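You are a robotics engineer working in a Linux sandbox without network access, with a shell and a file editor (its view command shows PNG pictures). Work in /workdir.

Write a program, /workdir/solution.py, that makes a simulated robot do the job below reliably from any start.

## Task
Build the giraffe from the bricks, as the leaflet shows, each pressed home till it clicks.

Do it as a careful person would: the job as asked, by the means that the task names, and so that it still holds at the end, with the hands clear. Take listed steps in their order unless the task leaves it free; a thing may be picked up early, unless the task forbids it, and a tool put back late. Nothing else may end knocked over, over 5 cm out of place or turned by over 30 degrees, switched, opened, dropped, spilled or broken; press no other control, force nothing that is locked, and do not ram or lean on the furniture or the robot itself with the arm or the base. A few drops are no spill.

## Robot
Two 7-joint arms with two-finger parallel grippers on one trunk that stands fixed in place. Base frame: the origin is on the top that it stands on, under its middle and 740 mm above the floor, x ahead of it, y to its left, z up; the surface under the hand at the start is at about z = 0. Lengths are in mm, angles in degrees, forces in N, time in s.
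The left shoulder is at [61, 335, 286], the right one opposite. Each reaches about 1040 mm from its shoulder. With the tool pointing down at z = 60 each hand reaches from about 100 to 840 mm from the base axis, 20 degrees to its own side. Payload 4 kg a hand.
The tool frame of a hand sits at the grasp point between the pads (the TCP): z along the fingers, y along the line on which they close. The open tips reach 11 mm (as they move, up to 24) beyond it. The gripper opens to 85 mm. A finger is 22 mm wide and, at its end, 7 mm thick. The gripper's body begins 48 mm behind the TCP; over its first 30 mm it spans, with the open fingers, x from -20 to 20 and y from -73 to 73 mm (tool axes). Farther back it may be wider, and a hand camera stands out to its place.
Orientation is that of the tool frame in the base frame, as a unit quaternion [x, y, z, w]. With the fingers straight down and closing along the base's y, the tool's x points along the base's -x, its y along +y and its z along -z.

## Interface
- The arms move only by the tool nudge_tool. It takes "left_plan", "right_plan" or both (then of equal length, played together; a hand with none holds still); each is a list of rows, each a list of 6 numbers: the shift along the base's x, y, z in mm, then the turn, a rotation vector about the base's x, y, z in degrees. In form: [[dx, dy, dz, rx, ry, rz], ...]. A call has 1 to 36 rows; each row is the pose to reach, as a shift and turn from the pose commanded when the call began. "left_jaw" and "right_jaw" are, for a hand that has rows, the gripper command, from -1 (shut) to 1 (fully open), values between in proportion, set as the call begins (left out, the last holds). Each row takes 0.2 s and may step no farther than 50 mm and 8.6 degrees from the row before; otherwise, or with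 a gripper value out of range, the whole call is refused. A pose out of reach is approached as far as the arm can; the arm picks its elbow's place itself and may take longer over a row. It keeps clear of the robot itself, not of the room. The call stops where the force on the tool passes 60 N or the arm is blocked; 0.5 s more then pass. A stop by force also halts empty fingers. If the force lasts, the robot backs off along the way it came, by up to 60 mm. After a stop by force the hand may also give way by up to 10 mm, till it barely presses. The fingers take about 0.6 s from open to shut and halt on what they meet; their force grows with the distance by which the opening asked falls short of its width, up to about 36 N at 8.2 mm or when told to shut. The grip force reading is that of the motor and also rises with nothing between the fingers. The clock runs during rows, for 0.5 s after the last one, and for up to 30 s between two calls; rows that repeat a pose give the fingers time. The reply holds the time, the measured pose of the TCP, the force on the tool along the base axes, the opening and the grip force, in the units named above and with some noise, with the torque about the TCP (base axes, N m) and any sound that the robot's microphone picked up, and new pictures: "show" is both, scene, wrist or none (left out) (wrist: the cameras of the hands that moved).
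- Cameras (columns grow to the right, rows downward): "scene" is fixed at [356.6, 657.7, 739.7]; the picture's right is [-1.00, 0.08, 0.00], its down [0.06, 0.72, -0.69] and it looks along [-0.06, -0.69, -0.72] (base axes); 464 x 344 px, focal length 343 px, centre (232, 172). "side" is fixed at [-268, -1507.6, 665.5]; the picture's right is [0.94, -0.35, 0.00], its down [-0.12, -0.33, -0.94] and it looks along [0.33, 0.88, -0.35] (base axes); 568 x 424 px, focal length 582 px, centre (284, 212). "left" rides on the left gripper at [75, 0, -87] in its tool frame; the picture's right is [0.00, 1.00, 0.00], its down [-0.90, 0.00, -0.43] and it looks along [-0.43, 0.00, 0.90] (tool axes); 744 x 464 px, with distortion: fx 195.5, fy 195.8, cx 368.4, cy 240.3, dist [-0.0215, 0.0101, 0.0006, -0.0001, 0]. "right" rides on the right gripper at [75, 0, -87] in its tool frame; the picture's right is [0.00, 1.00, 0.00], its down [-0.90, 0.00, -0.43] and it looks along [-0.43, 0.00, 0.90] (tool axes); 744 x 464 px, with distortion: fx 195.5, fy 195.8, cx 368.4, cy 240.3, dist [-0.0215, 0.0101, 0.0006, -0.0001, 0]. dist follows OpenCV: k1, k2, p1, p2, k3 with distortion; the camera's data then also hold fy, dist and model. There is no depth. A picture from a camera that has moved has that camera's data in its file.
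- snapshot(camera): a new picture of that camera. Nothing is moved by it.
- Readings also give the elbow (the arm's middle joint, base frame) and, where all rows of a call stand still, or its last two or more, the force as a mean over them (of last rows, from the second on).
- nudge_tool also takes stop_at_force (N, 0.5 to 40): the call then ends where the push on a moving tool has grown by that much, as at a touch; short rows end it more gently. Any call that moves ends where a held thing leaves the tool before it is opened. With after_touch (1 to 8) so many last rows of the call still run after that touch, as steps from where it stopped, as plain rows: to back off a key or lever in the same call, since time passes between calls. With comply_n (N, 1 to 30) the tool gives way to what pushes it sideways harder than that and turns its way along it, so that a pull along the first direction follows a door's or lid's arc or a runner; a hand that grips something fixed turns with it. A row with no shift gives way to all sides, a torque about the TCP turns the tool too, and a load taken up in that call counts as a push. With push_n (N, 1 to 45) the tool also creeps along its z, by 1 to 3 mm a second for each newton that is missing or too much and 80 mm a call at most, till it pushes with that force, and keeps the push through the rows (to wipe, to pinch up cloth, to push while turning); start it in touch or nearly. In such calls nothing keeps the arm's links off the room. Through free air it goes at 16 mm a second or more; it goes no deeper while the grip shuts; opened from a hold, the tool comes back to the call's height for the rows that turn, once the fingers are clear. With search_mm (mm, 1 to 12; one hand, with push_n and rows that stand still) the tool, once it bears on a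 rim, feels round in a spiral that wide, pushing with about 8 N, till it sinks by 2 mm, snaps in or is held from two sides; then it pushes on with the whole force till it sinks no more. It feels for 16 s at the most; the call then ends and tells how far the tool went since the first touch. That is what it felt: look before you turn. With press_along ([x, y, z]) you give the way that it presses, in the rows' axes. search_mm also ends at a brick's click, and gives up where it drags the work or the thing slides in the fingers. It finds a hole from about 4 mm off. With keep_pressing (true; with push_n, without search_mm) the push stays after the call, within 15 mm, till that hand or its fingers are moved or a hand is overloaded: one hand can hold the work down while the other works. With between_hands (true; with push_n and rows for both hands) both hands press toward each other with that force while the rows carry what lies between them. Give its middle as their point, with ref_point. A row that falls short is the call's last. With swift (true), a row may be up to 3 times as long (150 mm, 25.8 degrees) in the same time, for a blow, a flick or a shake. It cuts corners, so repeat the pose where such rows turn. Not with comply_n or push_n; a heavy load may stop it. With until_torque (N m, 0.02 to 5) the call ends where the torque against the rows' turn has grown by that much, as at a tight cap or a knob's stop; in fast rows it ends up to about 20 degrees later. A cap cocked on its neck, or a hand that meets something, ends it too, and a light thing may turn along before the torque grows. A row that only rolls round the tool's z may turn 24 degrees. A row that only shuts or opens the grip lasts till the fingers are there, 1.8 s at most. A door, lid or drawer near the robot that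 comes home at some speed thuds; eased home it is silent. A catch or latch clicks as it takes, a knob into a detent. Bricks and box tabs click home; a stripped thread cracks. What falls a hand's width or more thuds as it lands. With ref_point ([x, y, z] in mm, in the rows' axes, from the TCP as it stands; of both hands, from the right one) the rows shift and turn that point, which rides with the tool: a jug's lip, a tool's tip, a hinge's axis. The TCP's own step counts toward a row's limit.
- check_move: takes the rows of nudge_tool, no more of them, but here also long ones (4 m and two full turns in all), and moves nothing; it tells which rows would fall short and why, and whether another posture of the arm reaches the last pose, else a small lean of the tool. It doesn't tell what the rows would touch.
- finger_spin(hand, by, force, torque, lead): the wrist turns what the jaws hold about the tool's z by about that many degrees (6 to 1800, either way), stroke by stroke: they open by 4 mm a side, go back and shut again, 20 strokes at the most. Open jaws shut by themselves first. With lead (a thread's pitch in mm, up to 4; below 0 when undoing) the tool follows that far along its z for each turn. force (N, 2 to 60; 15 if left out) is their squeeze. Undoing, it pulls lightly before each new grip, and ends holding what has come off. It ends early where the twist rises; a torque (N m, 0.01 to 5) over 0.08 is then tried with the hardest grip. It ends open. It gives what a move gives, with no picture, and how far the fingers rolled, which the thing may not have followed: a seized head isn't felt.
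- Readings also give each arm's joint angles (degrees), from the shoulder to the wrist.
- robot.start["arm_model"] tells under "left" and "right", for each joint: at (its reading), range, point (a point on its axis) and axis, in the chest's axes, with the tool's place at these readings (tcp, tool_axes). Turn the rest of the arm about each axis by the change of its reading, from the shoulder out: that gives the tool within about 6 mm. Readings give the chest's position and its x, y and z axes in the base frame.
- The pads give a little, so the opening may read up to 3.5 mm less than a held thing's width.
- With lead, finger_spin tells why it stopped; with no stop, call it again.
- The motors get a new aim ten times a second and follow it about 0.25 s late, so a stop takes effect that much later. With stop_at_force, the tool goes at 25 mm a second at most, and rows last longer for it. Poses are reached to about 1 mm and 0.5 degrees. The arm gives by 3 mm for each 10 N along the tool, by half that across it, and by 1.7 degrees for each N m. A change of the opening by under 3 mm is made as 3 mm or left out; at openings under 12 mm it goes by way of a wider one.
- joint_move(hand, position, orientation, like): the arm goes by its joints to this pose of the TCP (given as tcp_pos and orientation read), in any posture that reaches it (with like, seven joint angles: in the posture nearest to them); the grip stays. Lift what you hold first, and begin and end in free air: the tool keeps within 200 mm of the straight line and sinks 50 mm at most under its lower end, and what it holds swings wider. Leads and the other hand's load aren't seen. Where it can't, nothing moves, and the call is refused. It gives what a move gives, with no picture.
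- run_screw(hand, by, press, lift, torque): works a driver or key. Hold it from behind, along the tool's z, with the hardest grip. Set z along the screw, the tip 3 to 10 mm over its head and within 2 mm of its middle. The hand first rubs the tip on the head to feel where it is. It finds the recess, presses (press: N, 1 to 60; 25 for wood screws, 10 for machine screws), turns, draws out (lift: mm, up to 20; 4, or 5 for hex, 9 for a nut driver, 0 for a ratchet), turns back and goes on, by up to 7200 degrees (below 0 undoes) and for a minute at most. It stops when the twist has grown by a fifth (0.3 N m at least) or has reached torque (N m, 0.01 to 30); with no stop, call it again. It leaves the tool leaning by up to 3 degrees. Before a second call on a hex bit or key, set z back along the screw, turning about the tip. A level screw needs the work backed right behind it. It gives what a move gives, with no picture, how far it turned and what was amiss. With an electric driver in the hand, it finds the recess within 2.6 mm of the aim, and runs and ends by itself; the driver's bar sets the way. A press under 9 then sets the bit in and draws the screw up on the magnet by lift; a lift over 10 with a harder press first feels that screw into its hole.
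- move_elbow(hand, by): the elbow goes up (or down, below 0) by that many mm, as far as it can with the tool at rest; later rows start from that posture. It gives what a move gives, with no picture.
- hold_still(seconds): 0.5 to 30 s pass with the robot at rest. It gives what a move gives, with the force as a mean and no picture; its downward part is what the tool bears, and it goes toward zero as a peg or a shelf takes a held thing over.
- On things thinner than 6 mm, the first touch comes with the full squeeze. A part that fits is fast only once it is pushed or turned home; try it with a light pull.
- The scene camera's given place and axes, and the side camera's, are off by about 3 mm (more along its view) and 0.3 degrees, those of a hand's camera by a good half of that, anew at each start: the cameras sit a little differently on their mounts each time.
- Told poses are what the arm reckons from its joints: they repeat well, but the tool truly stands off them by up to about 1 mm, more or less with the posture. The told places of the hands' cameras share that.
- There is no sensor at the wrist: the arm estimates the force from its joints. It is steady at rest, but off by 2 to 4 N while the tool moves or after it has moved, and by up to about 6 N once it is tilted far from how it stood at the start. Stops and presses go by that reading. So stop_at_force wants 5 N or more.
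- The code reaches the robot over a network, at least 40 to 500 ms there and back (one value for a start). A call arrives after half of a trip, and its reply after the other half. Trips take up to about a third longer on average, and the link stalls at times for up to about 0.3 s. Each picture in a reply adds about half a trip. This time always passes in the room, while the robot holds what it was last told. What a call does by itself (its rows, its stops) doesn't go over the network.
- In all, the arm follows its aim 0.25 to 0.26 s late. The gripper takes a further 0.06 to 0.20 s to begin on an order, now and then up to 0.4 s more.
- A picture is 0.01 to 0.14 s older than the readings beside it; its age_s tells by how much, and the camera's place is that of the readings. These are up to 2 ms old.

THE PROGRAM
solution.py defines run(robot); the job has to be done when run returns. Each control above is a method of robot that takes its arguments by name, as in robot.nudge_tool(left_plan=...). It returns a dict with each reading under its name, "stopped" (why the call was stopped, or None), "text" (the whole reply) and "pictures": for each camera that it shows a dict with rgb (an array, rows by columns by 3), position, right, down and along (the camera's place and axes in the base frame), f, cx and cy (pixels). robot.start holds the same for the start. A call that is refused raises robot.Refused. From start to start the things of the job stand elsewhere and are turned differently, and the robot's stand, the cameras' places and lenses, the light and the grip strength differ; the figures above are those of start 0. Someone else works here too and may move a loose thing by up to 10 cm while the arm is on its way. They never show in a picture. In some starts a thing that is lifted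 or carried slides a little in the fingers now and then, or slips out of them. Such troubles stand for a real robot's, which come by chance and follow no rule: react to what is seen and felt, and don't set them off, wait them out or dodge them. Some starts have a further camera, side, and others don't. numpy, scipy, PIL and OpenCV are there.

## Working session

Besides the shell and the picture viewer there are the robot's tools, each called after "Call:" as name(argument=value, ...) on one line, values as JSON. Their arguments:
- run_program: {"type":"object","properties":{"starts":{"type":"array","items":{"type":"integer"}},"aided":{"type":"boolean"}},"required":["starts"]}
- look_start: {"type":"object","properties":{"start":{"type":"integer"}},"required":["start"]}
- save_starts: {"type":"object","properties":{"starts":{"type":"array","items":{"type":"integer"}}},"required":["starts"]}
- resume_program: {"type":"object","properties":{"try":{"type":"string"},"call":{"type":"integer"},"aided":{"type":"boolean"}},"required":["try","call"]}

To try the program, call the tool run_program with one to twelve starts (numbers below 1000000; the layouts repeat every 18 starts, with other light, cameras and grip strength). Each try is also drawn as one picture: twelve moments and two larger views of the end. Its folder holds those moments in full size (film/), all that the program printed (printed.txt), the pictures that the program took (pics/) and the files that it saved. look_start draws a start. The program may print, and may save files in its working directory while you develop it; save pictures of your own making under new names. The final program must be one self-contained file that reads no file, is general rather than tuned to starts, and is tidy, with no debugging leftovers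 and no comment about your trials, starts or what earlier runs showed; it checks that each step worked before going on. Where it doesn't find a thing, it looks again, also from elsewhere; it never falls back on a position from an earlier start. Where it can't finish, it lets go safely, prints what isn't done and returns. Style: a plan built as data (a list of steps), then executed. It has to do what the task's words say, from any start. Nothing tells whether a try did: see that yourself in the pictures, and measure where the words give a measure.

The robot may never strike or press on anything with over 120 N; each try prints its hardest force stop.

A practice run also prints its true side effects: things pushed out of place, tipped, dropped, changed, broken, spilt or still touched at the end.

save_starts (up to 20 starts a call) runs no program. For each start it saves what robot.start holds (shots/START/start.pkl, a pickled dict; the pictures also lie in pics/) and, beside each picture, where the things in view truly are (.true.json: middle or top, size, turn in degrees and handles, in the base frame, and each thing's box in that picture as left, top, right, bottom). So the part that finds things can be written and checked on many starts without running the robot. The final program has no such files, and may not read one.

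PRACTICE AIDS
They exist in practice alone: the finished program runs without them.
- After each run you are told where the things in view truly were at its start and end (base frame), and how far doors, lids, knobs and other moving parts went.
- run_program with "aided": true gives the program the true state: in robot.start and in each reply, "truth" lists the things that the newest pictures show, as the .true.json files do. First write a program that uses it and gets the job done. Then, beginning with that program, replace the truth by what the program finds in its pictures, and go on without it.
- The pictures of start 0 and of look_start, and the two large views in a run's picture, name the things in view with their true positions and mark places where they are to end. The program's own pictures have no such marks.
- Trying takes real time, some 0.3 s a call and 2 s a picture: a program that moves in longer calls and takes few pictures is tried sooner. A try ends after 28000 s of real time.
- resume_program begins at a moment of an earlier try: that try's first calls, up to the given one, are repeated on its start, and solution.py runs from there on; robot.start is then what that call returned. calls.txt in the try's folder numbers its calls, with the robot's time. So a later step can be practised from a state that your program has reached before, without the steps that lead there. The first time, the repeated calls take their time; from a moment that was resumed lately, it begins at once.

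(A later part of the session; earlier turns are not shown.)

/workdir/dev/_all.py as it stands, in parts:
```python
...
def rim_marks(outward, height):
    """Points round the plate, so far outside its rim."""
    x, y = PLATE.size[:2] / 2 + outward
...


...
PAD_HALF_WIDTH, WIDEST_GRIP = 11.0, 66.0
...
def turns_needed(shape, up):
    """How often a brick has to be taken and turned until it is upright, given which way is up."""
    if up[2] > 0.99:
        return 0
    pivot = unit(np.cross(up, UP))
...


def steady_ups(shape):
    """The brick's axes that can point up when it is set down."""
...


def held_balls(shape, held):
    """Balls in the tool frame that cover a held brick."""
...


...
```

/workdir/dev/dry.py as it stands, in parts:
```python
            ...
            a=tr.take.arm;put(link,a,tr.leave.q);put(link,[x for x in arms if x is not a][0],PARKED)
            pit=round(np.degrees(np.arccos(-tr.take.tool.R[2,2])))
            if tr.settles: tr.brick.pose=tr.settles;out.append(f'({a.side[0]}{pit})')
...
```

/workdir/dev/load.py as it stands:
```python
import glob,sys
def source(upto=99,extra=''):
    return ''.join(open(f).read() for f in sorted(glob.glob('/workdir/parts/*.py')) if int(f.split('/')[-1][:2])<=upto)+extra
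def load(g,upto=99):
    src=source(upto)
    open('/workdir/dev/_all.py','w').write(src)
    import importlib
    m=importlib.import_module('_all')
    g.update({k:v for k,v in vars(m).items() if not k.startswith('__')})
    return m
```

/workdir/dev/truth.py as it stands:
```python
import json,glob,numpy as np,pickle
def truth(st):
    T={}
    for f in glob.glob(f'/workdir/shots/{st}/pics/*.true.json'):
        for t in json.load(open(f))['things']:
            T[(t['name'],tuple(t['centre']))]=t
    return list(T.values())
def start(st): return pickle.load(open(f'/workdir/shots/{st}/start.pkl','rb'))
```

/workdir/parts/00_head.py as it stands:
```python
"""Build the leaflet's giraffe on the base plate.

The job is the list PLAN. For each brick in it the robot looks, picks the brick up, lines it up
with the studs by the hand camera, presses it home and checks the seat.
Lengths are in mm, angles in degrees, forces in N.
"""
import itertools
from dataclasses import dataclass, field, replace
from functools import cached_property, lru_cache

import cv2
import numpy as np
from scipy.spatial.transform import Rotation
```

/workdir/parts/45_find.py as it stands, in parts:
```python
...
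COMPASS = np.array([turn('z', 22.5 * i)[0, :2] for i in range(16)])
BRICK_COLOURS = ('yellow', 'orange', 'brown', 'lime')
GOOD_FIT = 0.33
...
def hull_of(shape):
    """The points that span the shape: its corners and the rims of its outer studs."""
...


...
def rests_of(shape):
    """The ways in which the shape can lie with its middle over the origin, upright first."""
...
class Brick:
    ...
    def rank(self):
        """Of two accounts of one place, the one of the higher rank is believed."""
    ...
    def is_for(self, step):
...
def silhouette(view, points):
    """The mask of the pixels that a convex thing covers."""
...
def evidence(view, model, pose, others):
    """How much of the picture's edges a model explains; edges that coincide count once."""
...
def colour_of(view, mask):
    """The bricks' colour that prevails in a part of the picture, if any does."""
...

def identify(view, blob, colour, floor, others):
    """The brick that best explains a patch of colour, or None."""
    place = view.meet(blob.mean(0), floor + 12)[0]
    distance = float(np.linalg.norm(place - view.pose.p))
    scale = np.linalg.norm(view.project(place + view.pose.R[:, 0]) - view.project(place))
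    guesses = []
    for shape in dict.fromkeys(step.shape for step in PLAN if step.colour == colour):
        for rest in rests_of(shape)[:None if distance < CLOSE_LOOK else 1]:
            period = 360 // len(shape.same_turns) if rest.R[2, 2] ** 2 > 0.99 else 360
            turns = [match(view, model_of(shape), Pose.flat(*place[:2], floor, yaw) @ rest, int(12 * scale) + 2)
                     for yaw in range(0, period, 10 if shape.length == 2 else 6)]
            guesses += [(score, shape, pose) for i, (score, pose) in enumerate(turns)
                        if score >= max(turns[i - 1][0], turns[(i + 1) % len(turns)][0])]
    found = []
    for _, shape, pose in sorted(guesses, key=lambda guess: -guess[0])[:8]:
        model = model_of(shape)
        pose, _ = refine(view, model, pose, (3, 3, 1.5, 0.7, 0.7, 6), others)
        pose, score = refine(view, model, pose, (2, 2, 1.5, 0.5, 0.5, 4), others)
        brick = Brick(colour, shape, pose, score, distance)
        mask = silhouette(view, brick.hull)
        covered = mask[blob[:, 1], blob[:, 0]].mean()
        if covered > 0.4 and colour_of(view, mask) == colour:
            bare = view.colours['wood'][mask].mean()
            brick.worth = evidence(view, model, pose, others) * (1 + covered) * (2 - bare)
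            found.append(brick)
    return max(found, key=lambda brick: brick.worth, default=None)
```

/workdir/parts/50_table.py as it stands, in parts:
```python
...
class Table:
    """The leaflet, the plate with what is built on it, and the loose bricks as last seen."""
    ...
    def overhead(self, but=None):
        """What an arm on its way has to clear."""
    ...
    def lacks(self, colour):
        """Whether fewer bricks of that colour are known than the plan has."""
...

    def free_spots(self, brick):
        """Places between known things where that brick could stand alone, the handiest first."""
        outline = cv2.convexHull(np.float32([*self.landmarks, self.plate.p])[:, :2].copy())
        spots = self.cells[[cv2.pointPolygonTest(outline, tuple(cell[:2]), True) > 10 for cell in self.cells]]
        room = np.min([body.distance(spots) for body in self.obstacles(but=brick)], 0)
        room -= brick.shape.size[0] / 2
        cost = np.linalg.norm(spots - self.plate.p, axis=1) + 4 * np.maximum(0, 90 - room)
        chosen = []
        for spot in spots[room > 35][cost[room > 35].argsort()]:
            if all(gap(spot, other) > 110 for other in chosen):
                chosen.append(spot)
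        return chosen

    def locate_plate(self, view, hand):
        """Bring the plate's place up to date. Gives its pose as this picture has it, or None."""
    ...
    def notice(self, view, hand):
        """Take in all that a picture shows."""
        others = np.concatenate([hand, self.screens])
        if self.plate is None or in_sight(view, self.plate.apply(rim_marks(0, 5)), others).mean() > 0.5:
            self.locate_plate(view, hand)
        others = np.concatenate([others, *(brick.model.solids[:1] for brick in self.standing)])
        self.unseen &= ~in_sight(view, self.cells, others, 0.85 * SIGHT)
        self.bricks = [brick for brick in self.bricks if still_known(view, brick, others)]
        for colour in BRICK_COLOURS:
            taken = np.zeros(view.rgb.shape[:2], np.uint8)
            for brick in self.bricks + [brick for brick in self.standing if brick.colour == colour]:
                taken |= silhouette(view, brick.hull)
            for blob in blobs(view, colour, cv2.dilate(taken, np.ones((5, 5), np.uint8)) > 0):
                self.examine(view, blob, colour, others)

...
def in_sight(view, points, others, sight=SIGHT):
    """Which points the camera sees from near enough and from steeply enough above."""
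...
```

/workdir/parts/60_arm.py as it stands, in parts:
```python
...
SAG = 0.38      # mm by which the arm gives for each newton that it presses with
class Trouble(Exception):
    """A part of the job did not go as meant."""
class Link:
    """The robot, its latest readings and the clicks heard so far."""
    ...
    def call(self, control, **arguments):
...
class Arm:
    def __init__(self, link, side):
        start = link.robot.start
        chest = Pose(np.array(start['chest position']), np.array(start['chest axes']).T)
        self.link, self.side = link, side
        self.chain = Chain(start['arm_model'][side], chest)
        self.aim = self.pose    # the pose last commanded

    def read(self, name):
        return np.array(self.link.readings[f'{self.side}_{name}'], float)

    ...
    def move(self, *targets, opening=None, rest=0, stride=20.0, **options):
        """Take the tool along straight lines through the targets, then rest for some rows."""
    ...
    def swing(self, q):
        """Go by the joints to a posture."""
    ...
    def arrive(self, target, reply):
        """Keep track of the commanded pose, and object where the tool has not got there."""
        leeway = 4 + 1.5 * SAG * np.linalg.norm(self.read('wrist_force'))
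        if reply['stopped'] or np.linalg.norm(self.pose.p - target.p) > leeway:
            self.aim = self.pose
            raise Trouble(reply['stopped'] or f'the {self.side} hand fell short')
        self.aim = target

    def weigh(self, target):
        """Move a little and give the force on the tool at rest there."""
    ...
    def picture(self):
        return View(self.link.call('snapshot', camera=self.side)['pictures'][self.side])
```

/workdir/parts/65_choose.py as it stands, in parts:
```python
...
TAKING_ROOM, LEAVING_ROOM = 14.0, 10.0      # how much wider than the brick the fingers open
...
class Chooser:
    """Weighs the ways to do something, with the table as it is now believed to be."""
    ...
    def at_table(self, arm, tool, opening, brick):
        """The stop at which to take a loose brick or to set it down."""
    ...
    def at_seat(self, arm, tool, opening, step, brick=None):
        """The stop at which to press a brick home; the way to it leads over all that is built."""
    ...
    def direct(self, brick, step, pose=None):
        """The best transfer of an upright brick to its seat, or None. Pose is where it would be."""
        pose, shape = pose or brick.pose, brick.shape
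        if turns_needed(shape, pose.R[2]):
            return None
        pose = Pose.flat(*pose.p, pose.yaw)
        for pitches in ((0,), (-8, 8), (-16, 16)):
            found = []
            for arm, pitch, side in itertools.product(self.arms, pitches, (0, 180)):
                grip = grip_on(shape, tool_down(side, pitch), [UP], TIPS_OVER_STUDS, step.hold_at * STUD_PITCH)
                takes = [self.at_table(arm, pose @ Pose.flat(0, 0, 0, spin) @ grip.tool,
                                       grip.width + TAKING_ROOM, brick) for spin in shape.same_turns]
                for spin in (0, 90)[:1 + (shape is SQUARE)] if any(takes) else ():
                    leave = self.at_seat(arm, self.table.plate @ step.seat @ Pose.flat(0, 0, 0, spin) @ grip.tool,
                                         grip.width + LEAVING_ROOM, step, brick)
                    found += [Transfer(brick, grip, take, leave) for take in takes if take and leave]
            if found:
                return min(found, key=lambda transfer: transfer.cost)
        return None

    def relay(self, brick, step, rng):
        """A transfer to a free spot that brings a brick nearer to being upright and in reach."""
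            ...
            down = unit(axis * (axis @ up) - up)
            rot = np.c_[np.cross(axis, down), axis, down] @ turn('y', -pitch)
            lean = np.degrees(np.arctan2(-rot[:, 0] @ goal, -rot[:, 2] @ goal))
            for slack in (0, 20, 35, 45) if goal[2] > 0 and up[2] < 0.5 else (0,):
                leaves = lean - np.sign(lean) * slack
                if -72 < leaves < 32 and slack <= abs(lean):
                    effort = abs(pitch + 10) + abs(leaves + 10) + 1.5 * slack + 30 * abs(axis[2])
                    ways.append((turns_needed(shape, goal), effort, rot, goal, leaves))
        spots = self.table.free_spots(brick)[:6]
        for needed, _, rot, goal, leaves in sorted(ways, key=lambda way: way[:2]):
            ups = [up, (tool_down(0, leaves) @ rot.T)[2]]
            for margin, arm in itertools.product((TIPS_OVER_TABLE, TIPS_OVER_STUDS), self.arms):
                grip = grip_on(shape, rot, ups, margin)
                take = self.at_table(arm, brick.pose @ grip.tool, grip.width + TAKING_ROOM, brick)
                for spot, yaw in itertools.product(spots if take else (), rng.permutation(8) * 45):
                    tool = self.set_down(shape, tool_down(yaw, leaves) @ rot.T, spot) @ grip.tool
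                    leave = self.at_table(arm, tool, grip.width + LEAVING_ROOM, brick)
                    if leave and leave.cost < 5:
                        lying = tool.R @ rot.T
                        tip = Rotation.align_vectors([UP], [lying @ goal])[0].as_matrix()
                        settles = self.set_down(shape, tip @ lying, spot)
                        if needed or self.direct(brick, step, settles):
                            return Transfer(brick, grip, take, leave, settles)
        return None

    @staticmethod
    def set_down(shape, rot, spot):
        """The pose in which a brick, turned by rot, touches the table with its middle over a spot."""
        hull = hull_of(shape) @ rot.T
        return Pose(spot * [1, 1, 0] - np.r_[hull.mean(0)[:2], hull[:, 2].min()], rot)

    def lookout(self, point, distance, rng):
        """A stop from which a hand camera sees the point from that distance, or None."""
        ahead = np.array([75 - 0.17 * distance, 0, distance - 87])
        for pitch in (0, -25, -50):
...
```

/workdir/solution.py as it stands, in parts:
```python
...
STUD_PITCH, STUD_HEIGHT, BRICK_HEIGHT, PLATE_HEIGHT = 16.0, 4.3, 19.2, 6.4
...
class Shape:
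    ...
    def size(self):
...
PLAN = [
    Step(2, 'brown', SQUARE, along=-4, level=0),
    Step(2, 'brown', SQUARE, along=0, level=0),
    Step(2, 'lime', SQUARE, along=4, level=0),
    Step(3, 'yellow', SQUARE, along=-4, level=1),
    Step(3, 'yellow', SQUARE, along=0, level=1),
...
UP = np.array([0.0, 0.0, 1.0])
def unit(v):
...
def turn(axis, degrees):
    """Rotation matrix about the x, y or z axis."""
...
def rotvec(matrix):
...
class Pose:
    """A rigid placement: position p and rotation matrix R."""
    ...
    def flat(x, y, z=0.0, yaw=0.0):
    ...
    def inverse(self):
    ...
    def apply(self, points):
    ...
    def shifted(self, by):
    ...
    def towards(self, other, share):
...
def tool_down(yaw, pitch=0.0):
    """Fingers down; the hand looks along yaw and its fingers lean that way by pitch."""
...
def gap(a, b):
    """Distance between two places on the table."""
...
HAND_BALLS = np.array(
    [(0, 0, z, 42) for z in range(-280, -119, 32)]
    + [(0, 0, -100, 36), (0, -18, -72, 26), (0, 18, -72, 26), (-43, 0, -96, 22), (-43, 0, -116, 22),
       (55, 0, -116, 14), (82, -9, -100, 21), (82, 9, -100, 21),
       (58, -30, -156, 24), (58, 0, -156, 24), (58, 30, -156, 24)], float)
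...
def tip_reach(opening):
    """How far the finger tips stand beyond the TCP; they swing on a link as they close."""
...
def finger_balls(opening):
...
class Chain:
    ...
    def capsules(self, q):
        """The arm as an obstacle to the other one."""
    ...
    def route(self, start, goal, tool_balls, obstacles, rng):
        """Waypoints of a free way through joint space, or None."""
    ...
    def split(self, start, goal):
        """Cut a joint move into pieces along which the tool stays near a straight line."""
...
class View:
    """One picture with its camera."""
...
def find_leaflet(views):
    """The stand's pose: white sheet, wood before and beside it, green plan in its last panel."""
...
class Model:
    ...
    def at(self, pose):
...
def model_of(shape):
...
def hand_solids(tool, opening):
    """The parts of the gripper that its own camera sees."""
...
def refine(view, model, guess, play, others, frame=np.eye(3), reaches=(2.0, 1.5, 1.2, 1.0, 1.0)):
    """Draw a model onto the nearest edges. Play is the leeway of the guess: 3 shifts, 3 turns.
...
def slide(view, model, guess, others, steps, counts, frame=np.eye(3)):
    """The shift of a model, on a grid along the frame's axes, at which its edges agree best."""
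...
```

```bash
cd /workdir; sed -i 's/np.arccos(-tr.take.tool.R\[2,2\])/np.arccos(min(1,-tr.take.tool.R[2,2]))/' dev/dry.py; python dev/dry.py 3 4 5 6 7 8 9 10 11 12 13 14 15 16 17
```

```text
3 Rx R8 R R R (r50) R R R R R8 L R8 Lx L L 4
4 Rx R R R R8 R8 R R R16 L R R16x L L L 4
5 Lx Lx Lx Lx Lx R L L L L L8 (l30) L8 L8x L L 6
6 Lx R8 R8 Lx Lx L L L L R L R8 L8 L (l40) L 4
7 Lx Rx Rx L Lx L (l30) L L L R R R16x R L R 6
8 Rx Lx Lx Lx L L R R L R R L L L R 2
9 Lx Lx Lx Lx Lx L8 R R R R L L8 Lx R R 2
10 L L Rx Rx Rx R8 R R R L L L L8x R R 4
11 Rx Rx Rx Rx Rx L L L L L L8 L R R R 3
12 Lx Lx R16x Rx Rx R R R R8 L L R16x L L8 L 3
13 L L Rx Rx Rx R R R R L L R8x Lx L R 3
14 R L L8 Lx L L L L L16 R R L (l30) L L R 3
15 Rx R L L L L R R R R Rx Rx Lx L R 2
16 Rx R8 R R R R (l40) R R L L L R R R L 2
17 R Rx R16 Rx R16x R R R R8 L L L8 L8 R L 4
```

```bash
cd /workdir; df -h . | tail -1; cat > parts/70_build.py <<'EOF'
# ---------------------------------------------------------------------------------------------
# Doing the job
# ---------------------------------------------------------------------------------------------

PRESS_IN_HAND, PRESS_ON_TOP = 25.0, 46.0    # held by its sides, a brick slides under a harder push
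TRIES_PER_STEP = 8


@dataclass(eq=False)
class Load:
    """The brick in a hand."""
    arm: Arm
    brick: Brick
    width: float
    held: Pose      # the brick in the tool frame
    unmoved: bool = True

    @property
    def there(self):
        return abs(self.arm.opening - self.width) < 3.5

    @property
    def pose(self):
        return self.arm.pose @ self.held


def nearest_turn(shape, pose, like):
    """Of the poses that are the same for this shape, the one that is turned most like another."""
    return max((pose @ Pose.flat(0, 0, 0, spin) for spin in shape.same_turns),
               key=lambda one: np.trace(one.R.T @ like.R))


def bearers(step):
    """Where along the plate's studs the step's brick has something under it."""
    below = [other.along for other in PLAN
             if other.level == step.level - 1 and other.shape.length <= step.shape.length
             and abs(other.along - step.along) < (other.shape.length + step.shape.length) / 2]
    return below or [step.along]


class Builder:
    def __init__(self, robot):
        self.link = Link(robot)
        self.arms = [Arm(self.link, side) for side in ('left', 'right')]
        self.rng = np.random.default_rng(0)
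        self.table, self.load = None, None
        self.focus = np.array([300.0, 0.0, 0.0])    # where a search begins

    # --- getting about -----------------------------------------------------------------------

    def chooser(self):
        return Chooser(self.table, self.arms)

    def travel(self, arm, q):
        """Take an arm through free air to a posture."""
        other, = (one for one in self.arms if one is not arm)
        balls = [HAND_BALLS, finger_balls(arm.opening)]
        if self.load and self.load.arm is arm:
            balls.append(held_balls(self.load.brick.shape, self.load.held))
        obstacles = self.table.overhead() + other.chain.capsules(other.q)
        way = arm.chain.route(arm.q, q, np.vstack(balls), obstacles, self.rng)
        if way is None:
            raise Trouble(f'the {arm.side} arm finds no free way')
        for waypoint in way:
            for piece in arm.chain.split(arm.q, waypoint):
                arm.swing(piece)

    def park(self, arm):
        if np.abs(arm.q - arm.parked).max() > 12:
            self.travel(arm, arm.parked)

    def go(self, stop):
        """Bring the hand to the pose before a stop, with the other arm out of the way."""
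        self.park(*(one for one in self.arms if one is not stop.arm))
        if np.abs(stop.arm.q - stop.q).max() > 3:
            self.travel(stop.arm, stop.q)

    # --- looking -----------------------------------------------------------------------------

    def hand(self, arm):
        """What hides part of the table from that hand's camera."""
        solids = hand_solids(arm.pose, arm.opening)
        if self.load and self.load.arm is arm:
            return np.concatenate([solids, model_of(self.load.brick.shape).at(self.load.pose).solids])
        return solids

    def sight_plate(self, arm, view):
        """The plate's pose in this picture, or None. Its height also trims the camera's place."""
        plate = self.table.locate_plate(view, self.hand(arm))
        if plate and np.linalg.norm(plate.p - view.pose.p) < 420 and arm.pose.R[2, 2] < -0.9:
            error = plate.p[2]
            if abs(error - arm.camera_trim) < 7 or abs(error + arm.camera_trim) < 7:
                arm.camera_trim += error
                view.pose, plate = view.pose.shifted(-error * UP), plate.shifted(-error * UP)
        return plate

    def take_in(self, arm, view):
        plate = self.table.plate
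        if plate is None or in_sight(view, plate.apply(rim_marks(0, 5)), self.hand(arm)).mean() > 0.5:
            self.sight_plate(arm, view)
        self.table.notice(view, self.hand(arm))

    def look_at(self, point, distance):
        stop = self.chooser().lookout(point, distance, self.rng)
        note('look_at', point, distance, stop and stop.arm.side)  #DEV
        if stop:
            self.go(stop)
            self.take_in(stop.arm, stop.arm.picture())

    def sweep(self, done, distance):
        """Look at the parts of the table not yet seen, the near ones first, until done() holds."""
        table = self.table
        for _ in range(16):
            cells = table.cells[table.unseen]
            if done() or not len(cells):
                return
            crowd = (np.linalg.norm(cells[:, None] - cells, axis=2) < distance / 2).sum(1)
            point = cells[(np.sqrt(crowd) - np.linalg.norm(cells - self.focus, axis=1) / 110).argmax()]
            table.unseen &= np.linalg.norm(table.cells - point, axis=1) > 70
            self.look_at(point, distance)

    def survey(self):
        """Find the leaflet, the plate and as many bricks as the plan has."""
        views = {name: View(picture) for name, picture in self.link.readings['pictures'].items()}
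        stand = find_leaflet(list(views.values()))
        for arm in self.arms:
            if stand is None:
                arm.move(arm.aim.shifted(150 * UP), stride=40)
                views[arm.side] = arm.picture()
                stand = find_leaflet(list(views.values()))
        self.table = table = Table(stand, [arm.chain.foot for arm in self.arms])
        for arm in self.arms:
            self.take_in(arm, views[arm.side])
        self.sweep(lambda: table.plate and not any(map(table.lacks, BRICK_COLOURS)), 300)
        if table.plate is None:
            self.find_plate()

    def find_plate(self):
        """Look for the plate where it was, then all over the table."""
        table, before = self.table, self.table.plate
        if before:
            self.look_at(before.p + [0, 0, 10], 340)
        for distance in (330, 260):
            table.unseen[:] = True
            self.sweep(lambda: table.plate is not before, distance)
        if table.plate is before:
            raise Trouble('the base plate is not to be seen')

    def find(self, step):
        """The known bricks of the step's kind; where there is none, look for one."""
        table = self.table

        def fitting():
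            return [brick for brick in table.bricks if brick.is_for(step) and brick.score > GOOD_FIT]

        def inspect():
            alike = [brick for brick in table.bricks if brick.colour == step.colour]
            for brick in sorted(alike, key=lambda one: (one.score > GOOD_FIT, -one.seen_from)):
                if not fitting() and brick in table.bricks and not all(brick.rank[:2]):
                    table.bricks.remove(brick)
                    self.look_at(brick.middle, 200)

        for distance in (280, 230, 280):
            self.sweep(lambda: fitting() or not table.lacks(step.colour), distance)
            inspect()
            self.sweep(fitting, distance)
            inspect()
            if fitting():
                return fitting()
            table.unseen[:] = True
            for brick in table.bricks:
                brick.seen_from = np.inf
        raise Trouble('no such brick is to be seen')

    def sight_load(self, view):
        """Bring the held brick's place in the hand up to date; object if it isn't what it should be."""
        load, tool = self.load, self.load.arm.pose
        model, hand = model_of(load.brick.shape), hand_solids(tool, load.arm.opening)
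        guess = load.pose
        frame = np.c_[unit(np.cross(tool.R[:, 1], UP)), tool.R[:, 1], UP]
        kept, _ = slide(view, model, guess, hand, (0.8, 0.8, 0), (5, 4, 0), frame)
        kept, score = refine(view, model, kept, (3, 3, 0.6 if load.unmoved else 1.0, 0.2, 0.3, 0.3), hand, frame)
        middle = Pose(tool.apply([0, 0, tip_reach(load.width) - 6]), frame)
        tried = [slide(view, model, middle @ Pose(np.zeros(3), turn('y', pitch)) @ middle.inverse() @ kept,
                       hand, (1.5, 0, 1.5), (8, 0, 7), frame) for pitch in range(-36, 37, 6)]
        free = max(tried, key=lambda one: one[1])[0]
        for _ in range(2):
            free, free_score = refine(view, model, free, (3, 3, 3, 0.3, 4, 0.3), hand, frame)
        apart = np.linalg.norm(free.apply(model.points) - kept.apply(model.points), axis=1).max()
        gain = evidence(view, model, free, hand) / max(evidence(view, model, kept, hand), 0.1)
        note('load', (tool.inverse() @ kept).p, score, 'free', frame.T @ (free.p - kept.p), frame.T @ rotvec(free.R @ kept.R.T), free_score, gain)  #DEV
        if apart > 1.5 and gain > 1.06:
            kept, score, load.unmoved = free, free_score, False
        elif load.unmoved:
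            kept = Pose(kept.p, guess.R)
        if score < GOOD_FIT:
            raise Trouble('the brick in the hand is not seen as expected')
        seen = tool.inverse() @ kept
        load.held = tool.inverse() @ kept.shifted((guess.p[2] - kept.p[2]) * UP) if load.unmoved else seen
        return seen

    # --- taking and leaving ------------------------------------------------------------------

    def choose(self, step):
        """The next transfer that brings a brick to the step's seat or nearer to it."""
        bricks, chooser = self.find(step), self.chooser()
        direct = list(filter(None, (chooser.direct(brick, step) for brick in bricks)))
        if direct:
            return min(direct, key=lambda transfer: transfer.cost)
        for brick in bricks:
            transfer = chooser.relay(brick, step, self.rng)
            if transfer:
                return transfer
            self.table.bricks.remove(brick)
            self.look_at(brick.middle, 200)
        raise Trouble('no arm can get at the brick')

    def take(self, transfer):
        """Look at the brick from close by and, if it lies as believed, pick it up."""
        arm, grip, planned = transfer.take.arm, transfer.grip, transfer.take.tool
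        opening = grip.width + TAKING_ROOM
        self.go(transfer.take)
        arm.move(transfer.take.before, opening=opening, rest=2)
        self.table.bricks.remove(transfer.brick)
        self.take_in(arm, arm.picture())
        for brick in self.table.bricks:
            if brick.is_for(transfer.brick) and all(brick.rank[:2]):
                pose = nearest_turn(brick.shape, brick.pose, planned @ grip.tool.inverse())
                tool = pose @ grip.tool
                alike = np.linalg.norm(tool.p - planned.p) < 15 and np.trace(tool.R.T @ planned.R) > 2.95
                stop = alike and self.chooser().at_table(arm, tool, opening, brick)
                if stop:
                    break
        else:
            return False
        self.table.bricks.remove(brick)
        self.focus = brick.pose.p
        arm.retreat = stop.before
        arm.move(stop.before.towards(tool, 0.4))
        arm.move(tool, stride=8, stop_at_force=12)
        arm.move(tool, opening=0, rest=3)
        held = grip.tool.inverse()
        held = held.shifted((arm.pose.inverse().apply(pose.p) - held.p) * [1, 0, 1])
        self.load = Load(arm, brick, grip.width, held)
        if not self.load.there:
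            self.load = None
            arm.move(tool, opening=opening, rest=3)
            raise Trouble('the fingers did not close on the brick as meant')
        self.withdraw(arm)
        return True

    def withdraw(self, arm):
        """Go back into free air from between the bricks."""
        target, arm.retreat = arm.retreat, None
        if target:
            arm.move(target)

    def release(self):
        arm, width = self.load.arm, self.load.width
        self.load = None
        arm.move(arm.aim, opening=width + LEAVING_ROOM, rest=3)
        self.withdraw(arm)

    def set_down(self, stop, settles):
        """Leave the held brick on the table, to settle in that pose."""
        arm, brick = stop.arm, self.load.brick
        self.go(stop)
        view = arm.picture()
        self.take_in(arm, view)
        if not self.chooser().at_table(arm, stop.tool, self.load.width + LEAVING_ROOM, None):
            raise Trouble('the spot on the table is not free')
        with suppress(Trouble):
            self.sight_load(view)
        lowest = (stop.tool @ self.load.held).apply(hull_of(brick.shape))[:, 2].min()
        tool = stop.tool.shifted((0.5 - lowest) * UP)
        arm.retreat = stop.before
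        arm.move(stop.before.towards(tool, 0.7))
        with suppress(Trouble):
            arm.move(tool, stride=3, rest=1, stop_at_force=8)
        self.release()
        self.focus = settles.p
        self.table.bricks.append(replace(brick, pose=settles, seen_from=np.inf))
        self.take_in(arm, arm.picture())

    def fetch(self, step):
        """Get the step's brick into a hand, in a grip that can seat it. Gives the stop at the seat."""
        for _ in range(10):
            transfer = self.choose(step)
            note('transfer', step, transfer.take.arm.side, transfer.brick.pose.p, 'tool z', transfer.take.tool.R[:, 2], 'to', transfer.settles and transfer.settles.p, transfer.leave.tool.R[:, 2])  #DEV
            if self.take(transfer):
                if transfer.settles is None:
                    return transfer.leave
                self.set_down(transfer.leave, transfer.settles)
        raise Trouble('the brick could not be taken')

    # --- seating -----------------------------------------------------------------------------

    def home_pose(self, step):
        """Look: the tool's pose at which the held brick is home, and the brick's pose on its seat."""
        arm = self.load.arm
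        view = arm.picture()
        plate = self.sight_plate(arm, view)
        if plate is None:
            raise Trouble('the plate is not where it was')
        held = self.sight_load(view)
        seat = nearest_turn(step.shape, plate @ step.seat, self.load.pose)
        seat = Pose.flat(*seat.p, seat.yaw)
        home = seat @ held.inverse()
        tips = held.inverse().apply([(x, 0, tip_reach(self.load.width)) for x in (-11, 11)])
        hold = (plate.inverse() @ seat).apply(tips.mean(0))[0] / STUD_PITCH - step.along - step.hold_at
        note('home', (seat.inverse() @ arm.pose @ held).p, rotvec((seat.inverse() @ arm.pose @ held).R), 'tips', tips[:, 2], hold)  #DEV
        lowest = STUD_HEIGHT + 0.3 if step.level in (0, 3) else 1.0
        if tips[:, 2].min() < lowest or tips[:, 2].mean() > 15 or abs(hold) > 0.5 or home.R[2, 2] > -0.9:
            raise Trouble('the brick has slid too far in the fingers')
        return home, seat.inverse() @ arm.pose @ held

    def line_up(self, arm, target):
        """Bring the tool over a pose to a fraction of a millimetre, a little lower with each try."""
        arm.move(target.shifted(1.5 * UP), stride=4, rest=1)
        for _ in range(4):
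            miss = (target.p - arm.pose.p) * [1, 1, 0]
            note('miss', miss)  #DEV
            if np.linalg.norm(miss) < 0.3:
                break
            arm.move(arm.aim.shifted(0.6 * miss - 0.4 * UP), rest=1)

    def press(self, arm, home, limit, clicks):
        """Push down toward a height until so many clicks are heard or the force is at its limit."""
        heard, idle = self.link.clicks, arm.read('wrist_force')
        target = arm.aim.shifted((home - 0.5 - arm.aim.p[2]) * UP)
        while True:
            force = arm.weigh(target) - idle
            note('  press', arm.aim.p[2] - home, arm.pose.p[2] - home, force, self.link.clicks - heard)  #DEV
            if (self.link.clicks - heard >= clicks or force[2] > limit - 2 or arm.pose.p[2] < home - 2.5
                    or arm.aim.p[2] < home - 1.3 * SAG * limit - 2):
                break
            target = arm.aim.shifted(0.1 * force * [1, 1, 0] - np.clip(SAG * (limit - force[2]), 1, 2.5) * UP)
        arm.move(Pose(arm.pose.p + 0.03 * force[2] * UP, arm.aim.R), stride=5, rest=1)
        return self.link.clicks - heard

    def seat(self, step, stop):
        """Line the held brick up with its studs, press it on and let go. Gives the clicks heard."""
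        arm = stop.arm
        self.go(stop)
        for _ in range(3):
            home, _ = self.home_pose(step)
            if gap(home.p, arm.pose.p) < 14:
                break
            stop = self.chooser().at_seat(arm, home, self.load.width + LEAVING_ROOM, step)
            if stop is None:
                raise Trouble('the seat is out of reach in this grip')
            self.go(stop)
        stop = self.chooser().at_seat(arm, home, self.load.width + LEAVING_ROOM, step)
        if stop is None or gap(home.p, arm.pose.p) > 14:
            raise Trouble('the way to the seat is not free')
        aside = sum(2.0 * np.sign(step.along - other.along) * self.table.plate.R[:, 0]
                    for other in self.table.built
                    if other.level == step.level and abs(step.along - other.along) == 2)
        arm.retreat = stop.before
        arm.move(stop.before.shifted(aside), home.shifted(aside + 28 * UP))
        arm.move(home.shifted(aside + 14 * UP), home.shifted(aside / 4 + 11 * UP), stride=7, rest=1)
        clicks = 0
        for attempt in range(4):
            home, _ = self.home_pose(step)
            if gap(home.p, arm.pose.p) > 4:
                raise Trouble('the plate or the brick has moved')
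            dither = 0.35 * attempt * np.r_[COMPASS[self.rng.integers(16)], 0] if attempt > 1 else 0
            self.line_up(arm, home.shifted(dither + 5.5 * UP))
            clicks = self.press(arm, home.p[2], PRESS_IN_HAND, len(bearers(step)))
            if clicks:
                break
            _, sits = self.home_pose(step)
            if sits.p[2] < 3.2 and np.linalg.norm(sits.p[:2]) < 0.7:
                break
            arm.move(arm.aim.shifted(4 * UP), stride=2, rest=1)
        self.release()
        return clicks

    def lift_over_seat(self, arm, step):
        """How high the step's brick stands over its seat, or None if it isn't there."""
        view, model = arm.picture(), model_of(step.shape)
        self.table.built.append(step)
        plate = self.sight_plate(arm, view)
        self.table.built.pop()
        if plate is None:
            return None
        seat = plate @ step.seat
        others = np.concatenate([self.hand(arm), *(brick.model.solids for brick in self.table.standing)])
        pose, _ = slide(view, model, seat.shifted(2 * UP), others, (0, 0, 0.5), (0, 0, 8))
        pose, score = refine(view, model, pose, (0.4, 0.4, 2, 0.3, 0.3, 0.5), others)
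        note('placed', (seat.inverse() @ pose).p, score)  #DEV
        there = score > GOOD_FIT and colour_of(view, silhouette(view, pose.apply(hull_of(step.shape)))) == step.colour
        return pose.p[2] - seat.p[2] if there else None

    def press_on_top(self, arm, step):
        """Push the brick home with the shut fingers, over each thing that bears it."""
        clicks = 0
        arm.move(arm.aim, opening=0, rest=3)
        for along in bearers(step):
            top = self.table.plate.apply([along * STUD_PITCH, 0, step.seat.p[2] + BRICK_HEIGHT + STUD_HEIGHT])
            top -= 6 * step.shape.sloped * (self.table.plate @ step.seat).R[:, 0]
            home = Pose(top - tip_reach(0) * arm.aim.R[:, 2] + PAD_HALF_WIDTH * abs(arm.aim.R[2, 0]) * UP, arm.aim.R)
            arm.retreat = home.shifted(25 * UP)
            arm.move(arm.retreat, home.shifted(7 * UP), stride=10, rest=1)
            clicks += self.press(arm, home.p[2], PRESS_ON_TOP, 1)
            self.withdraw(arm)
        arm.move(arm.aim.shifted(20 * UP), opening=46, rest=3)
        return clicks

    def build(self, step):
        stop = self.fetch(step)
        clicks = self.seat(step, stop)
        for pressed in (False, True):
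            lift = self.lift_over_seat(stop.arm, step)
            if lift is None:
                raise Trouble('the brick is not on its seat')
            if lift < 1.5 and (pressed or clicks >= len(bearers(step))):
                self.table.built.append(step)
                return
            if not pressed:
                clicks += self.press_on_top(stop.arm, step)
        raise Trouble('the brick did not go home')

    # --- when something goes wrong -----------------------------------------------------------

    def recover(self, step):
        """Get the hands into free air and empty, and be ready to look at the table afresh."""
        if self.load and not self.load.there:
            self.focus, self.load = self.load.arm.pose.p * [1, 1, 0], None
        for arm in self.arms:
            self.withdraw(arm)
        self.table.unseen[:] = True
        if self.load:
            brick = replace(self.load.brick, pose=self.load.pose)
            found = self.chooser().resting_place(self.load.arm, brick.shape, self.load.held, self.load.width, self.rng)
            if found is None:
                raise Trouble('there is no place to set the brick down')
            self.set_down(*found)
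        self.find_plate()

    def carry_out(self, step):
        """Do one step, over again after each mishap. Tells whether it is done."""
        troubled = False
        for _ in range(TRIES_PER_STEP):
            try:
                if troubled:
                    self.recover(step)
                self.build(step)
                return True
            except Trouble as trouble:
                troubled = True
                print(f'{step}: {trouble}')
        return False

    def finish(self):
        """Leave nothing in the hands and take both arms clear."""
        with suppress(Trouble):
            if self.load:
                self.recover(None)
        for arm in sorted(self.arms, key=lambda one: -one.pose.p[2]):
            with suppress(Trouble):
                self.withdraw(arm)
                self.park(arm)


def run(robot):
    builder = Builder(robot)
    done = 0
    try:
        builder.survey()
        while done < len(PLAN) and builder.carry_out(PLAN[done]):
            done += 1
    except Trouble as trouble:
        print(trouble)
    if builder.table:
        builder.finish()
    for step in PLAN[done:]:
        print(f'Not done: {step}')
    if done == len(PLAN):
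        print('The giraffe is built.')
EOF
python - <<'EOF'
def sub(p,a,b,n=1):
    s=open(p).read();assert a in s,(p,a);open(p,'w').write(s.replace(a,b,n))
P='/workdir/parts/'
sub(P+'00_head.py','import itertools\nfrom dataclasses import dataclass, field, replace','import itertools\nfrom contextlib import suppress\nfrom dataclasses import dataclass, replace')
sub(P+'60_arm.py',"        self.aim = self.pose    # the pose last commanded\n","""        self.aim = self.pose        # the pose last commanded
        self.retreat = None         # the way back into free air, while the hand is among the bricks
        self.camera_trim = 0.0      # by how much the camera sits farther along the tool than told
""")
sub(P+'60_arm.py',"        return View(self.link.call('snapshot', camera=self.side)['pictures'][self.side])","""        view = View(self.link.call('snapshot', camera=self.side)['pictures'][self.side])
        view.pose = view.pose.shifted(self.camera_trim * self.pose.R[:, 2])
        return view""")
sub(P+'70_build.py',"if abs(error - arm.camera_trim) < 7 or abs(error + arm.camera_trim) < 7:","if abs(arm.camera_trim + error) < 7:")
sub(P+'50_table.py','''        """Take in all that a picture shows."""
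        others = np.concatenate([hand, self.screens])
        if self.plate is None or in_sight(view, self.plate.apply(rim_marks(0, 5)), others).mean() > 0.5:
            self.locate_plate(view, hand)
        others = np.concatenate([others, *(brick.model.solids[:1] for brick in self.standing)])
''','''        """Bring the loose bricks in this picture up to date."""
        others = np.concatenate([hand, self.screens, *(brick.model.solids[:1] for brick in self.standing)])
''')
sub(P+'50_table.py','''    def free_spots(self, brick):
        """Places between known things where that brick could stand alone, the handiest first."""''','''    def free_spots(self, shape, but=None):
        """Places between known things where a brick could stand alone, the handiest first."""''')
sub(P+'50_table.py',"self.obstacles(but=brick)], 0)\n        room -= brick.shape.size[0] / 2","self.obstacles(but)], 0) - shape.size[0] / 2")
sub(P+'65_choose.py',"self.table.free_spots(brick)[:6]","self.table.free_spots(shape, brick)[:6]")
sub(P+'65_choose.py','''    @staticmethod
    def set_down(''','''    def resting_place(self, arm, shape, held, width, rng):
        """Where to put a brick out of the hand: the stop and the pose it will lie in, or None."""
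        ways = []
        for goal in steady_ups(shape):
            x, y, z = held.R @ goal
            lean = np.degrees(np.arctan2(-x, -z))
            if abs(y) < 0.3 and -72 < lean < 40:
                ways.append((turns_needed(shape, goal), abs(lean), lean))
        for (_, _, lean), spot in itertools.product(sorted(ways), self.table.free_spots(shape)[:8]):
            poses = [self.set_down(shape, tool_down(yaw, lean) @ held.R, spot) for yaw in rng.permutation(8) * 45]
            tools = [pose @ held.inverse() for pose in poses]
            rise = max(0, 3 + PAD_HALF_WIDTH * abs(tools[0].R[2, 0]) - tools[0].apply([0, 0, tip_reach(width)])[2])
            stops = [self.at_table(arm, tool.shifted(rise * UP), width + LEAVING_ROOM, None) for tool in tools]
            if any(stops):
                return min(((stop, pose) for stop, pose in zip(stops, poses) if stop),
                           key=lambda way: way[0].cost + np.abs(way[0].q - arm.q).max() / 70)
        return None

    @staticmethod
    def set_down(''')
sub(P+'70_build.py',"tool = stop.tool.shifted((0.5 - lowest) * UP)","tool = stop.tool.shifted(max(0.5 - lowest, -1.0) * UP)")
sub(P+'45_find.py',"        brick = Brick(colour, shape, pose, score, distance)\n","""        pose = laid_flat(shape, pose, floor)
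        brick = Brick(colour, shape, pose, score, distance)
""")
sub(P+'45_find.py',"evidence(view, model, pose, others) * (1 + covered) * (2 - bare)","strength * (1 + covered) * (2 - bare)")
sub(P+'45_find.py',"        pose = laid_flat(","        strength = evidence(view, model, pose, others)\n        pose = laid_flat(")
sub(P+'45_find.py',"def identify(",'''def laid_flat(shape, pose, floor):
    """A fitted pose without the small tilt and height that the brick can't have on a flat floor."""
    up = max((rest.R[2] for rest in rests_of(shape)), key=lambda one: one @ pose.R[2])
    if up @ pose.R[2] < np.cos(np.radians(4)):
        return pose
    rot = Rotation.align_vectors([UP], [pose.R @ up])[0].as_matrix() @ pose.R
    return Pose(np.r_[pose.p[:2], floor - (hull_of(shape) @ rot[2]).min()], rot)


def identify(''')
EOF
cat > dev/tail.py <<'EOF'


import pickle,time,traceback
np.set_printoptions(suppress=True,precision=2,linewidth=250)
LOG=[];NOW=[0,0]
def note(*a): print(f'[{NOW[0]} {NOW[1]:.0f}]',*[f'{x:.2f}' if isinstance(x,(float,np.floating)) else x for x in a])
def pack(r):
    r=dict(r);r['pictures']={k:{**p,'rgb':cv2.imencode('.png',np.asarray(p['rgb']))[1]} for k,p in r.get('pictures',{}).items()};return r
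def record(control,args,r):
    NOW[0]+=1;NOW[1]=r.get('time',NOW[1])
    LOG.append((NOW[0],control,args,pack(r)))
    if r.get('stopped') or r.get('heard'): note('!!',control,r.get('stopped'),r.get('heard'))
_run=run
def run(robot):
    LOG.append((0,'start',{},pack(robot.start)))
    try: _run(robot)
    except Exception: print(traceback.format_exc())
    finally:
        note('cpu',time.process_time());pickle.dump(LOG,open('out.pkl','wb'));print(' '*3000)
EOF
cat > dev/make.sh <<'EOF'
#!/bin/bash
cd /workdir
if [ "$1" = final ]; then cat parts/*.py | grep -v '#DEV$' > solution.py; else cat parts/*.py dev/tail.py $1 > solution.py; fi
python -c "import ast;ast.parse(open('/workdir/solution.py').read())" && wc -l solution.py
EOF
chmod +x dev/make.sh; dev/make.sh
```

```text
/dev/vda        252G  1.7G   80G   3% /
1871 solution.py
```

Call:
run_program(starts=[0], aided=true)

```text
start 0: the program ran to its end; ended at 505 s after 288 calls; force stops 0; side effects: none; picture: runs/008_start0/film.png
truly, at the start (base frame, mm): green base plate middle [260.0, 13.0, 5.0], turned 87.0 degrees; brown two-by-two brick middle [369.0, 5.0, 12.0], turned -170.0 degrees; brown two-by-two brick middle [410.0, 87.0, 12.0], turned 101.0 degrees; light green two-by-two brick middle [425.0, 339.0, 12.0], turned -22.0 degrees; yellow two-by-two brick middle [421.0, -106.0, 12.0], turned -155.0 degrees; yellow two-by-two brick middle [256.0, 255.0, 12.0], turned -152.0 degrees; light green two-by-two sloped brick middle [366.0, -262.0, 12.0], turned 142.0 degrees; yellow two-by-six brick middle [133.0, 110.0, 12.0], turned 30.0 degrees; yellow two-by-two sloped brick middle [268.0, -125.0, 12.0], turned -74.0 degrees; orange two-by-two brick middle [259.0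, -215.0, 12.0], turned 76.0 degrees; yellow two-by-two brick middle [404.0, 261.0, 12.0], turned -3.0 degrees; orange two-by-two brick middle [101.0, -57.0, 12.0], turned 17.0 degrees; yellow two-by-two brick middle [325.0, -324.0, 12.0], turned -80.0 degrees; orange two-by-two brick middle [350.0, 110.0, 12.0], turned -73.0 degrees; yellow two-by-four brick middle [218.0, -393.0, 12.0], turned -42.0 degrees; brown two-by-two sloped brick middle [459.0, 190.0, 12.0], turned 172.0 degrees
truly, at the end (base frame, mm): green base plate middle [259.0, 12.0, 5.0], turned 88.0 degrees; brown two-by-two brick middle [257.0, -52.0, 18.0], turned 178.0 degrees; brown two-by-two brick middle [259.0, 12.0, 18.0], turned 88.0 degrees; light green two-by-two brick middle [261.0, 76.0, 18.0], turned -92.0 degrees; yellow two-by-two brick middle [257.0, -52.0, 37.0], turned 178.0 degrees; yellow two-by-two brick middle [256.0, 255.0, 12.0], turned -152.0 degrees; light green two-by-two sloped brick middle [421.0, -15.0, 12.0], turned 90.0 degrees; yellow two-by-six brick middle [133.0, 110.0, 12.0], turned 30.0 degrees; yellow two-by-two sloped brick middle [268.0, -125.0, 12.0], turned -74.0 degrees; orange two-by-two brick middle [259.0, -215.0, 12.0], turned 76.0 degrees; yellow two-by-two brick middle [259.0, 12.0, 37.0], turned -92.0 degrees; orange two-by-two brick middle [101.0, -57.0, 12.0], turned 17.0 degrees; yellow two-by-two brick middle [325.0, -324.0, 12.0], turned -80.0 degrees; orange two-by-two brick middle [350.0, 110.0, 12.0], turned -73.0 degrees; yellow two-by-four brick middle [218.0, -393.0, 12.0], turned -42.0 degrees; brown two-by-two sloped brick middle [459.0, 190.0, 12.0], turned 172.0 degrees
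```

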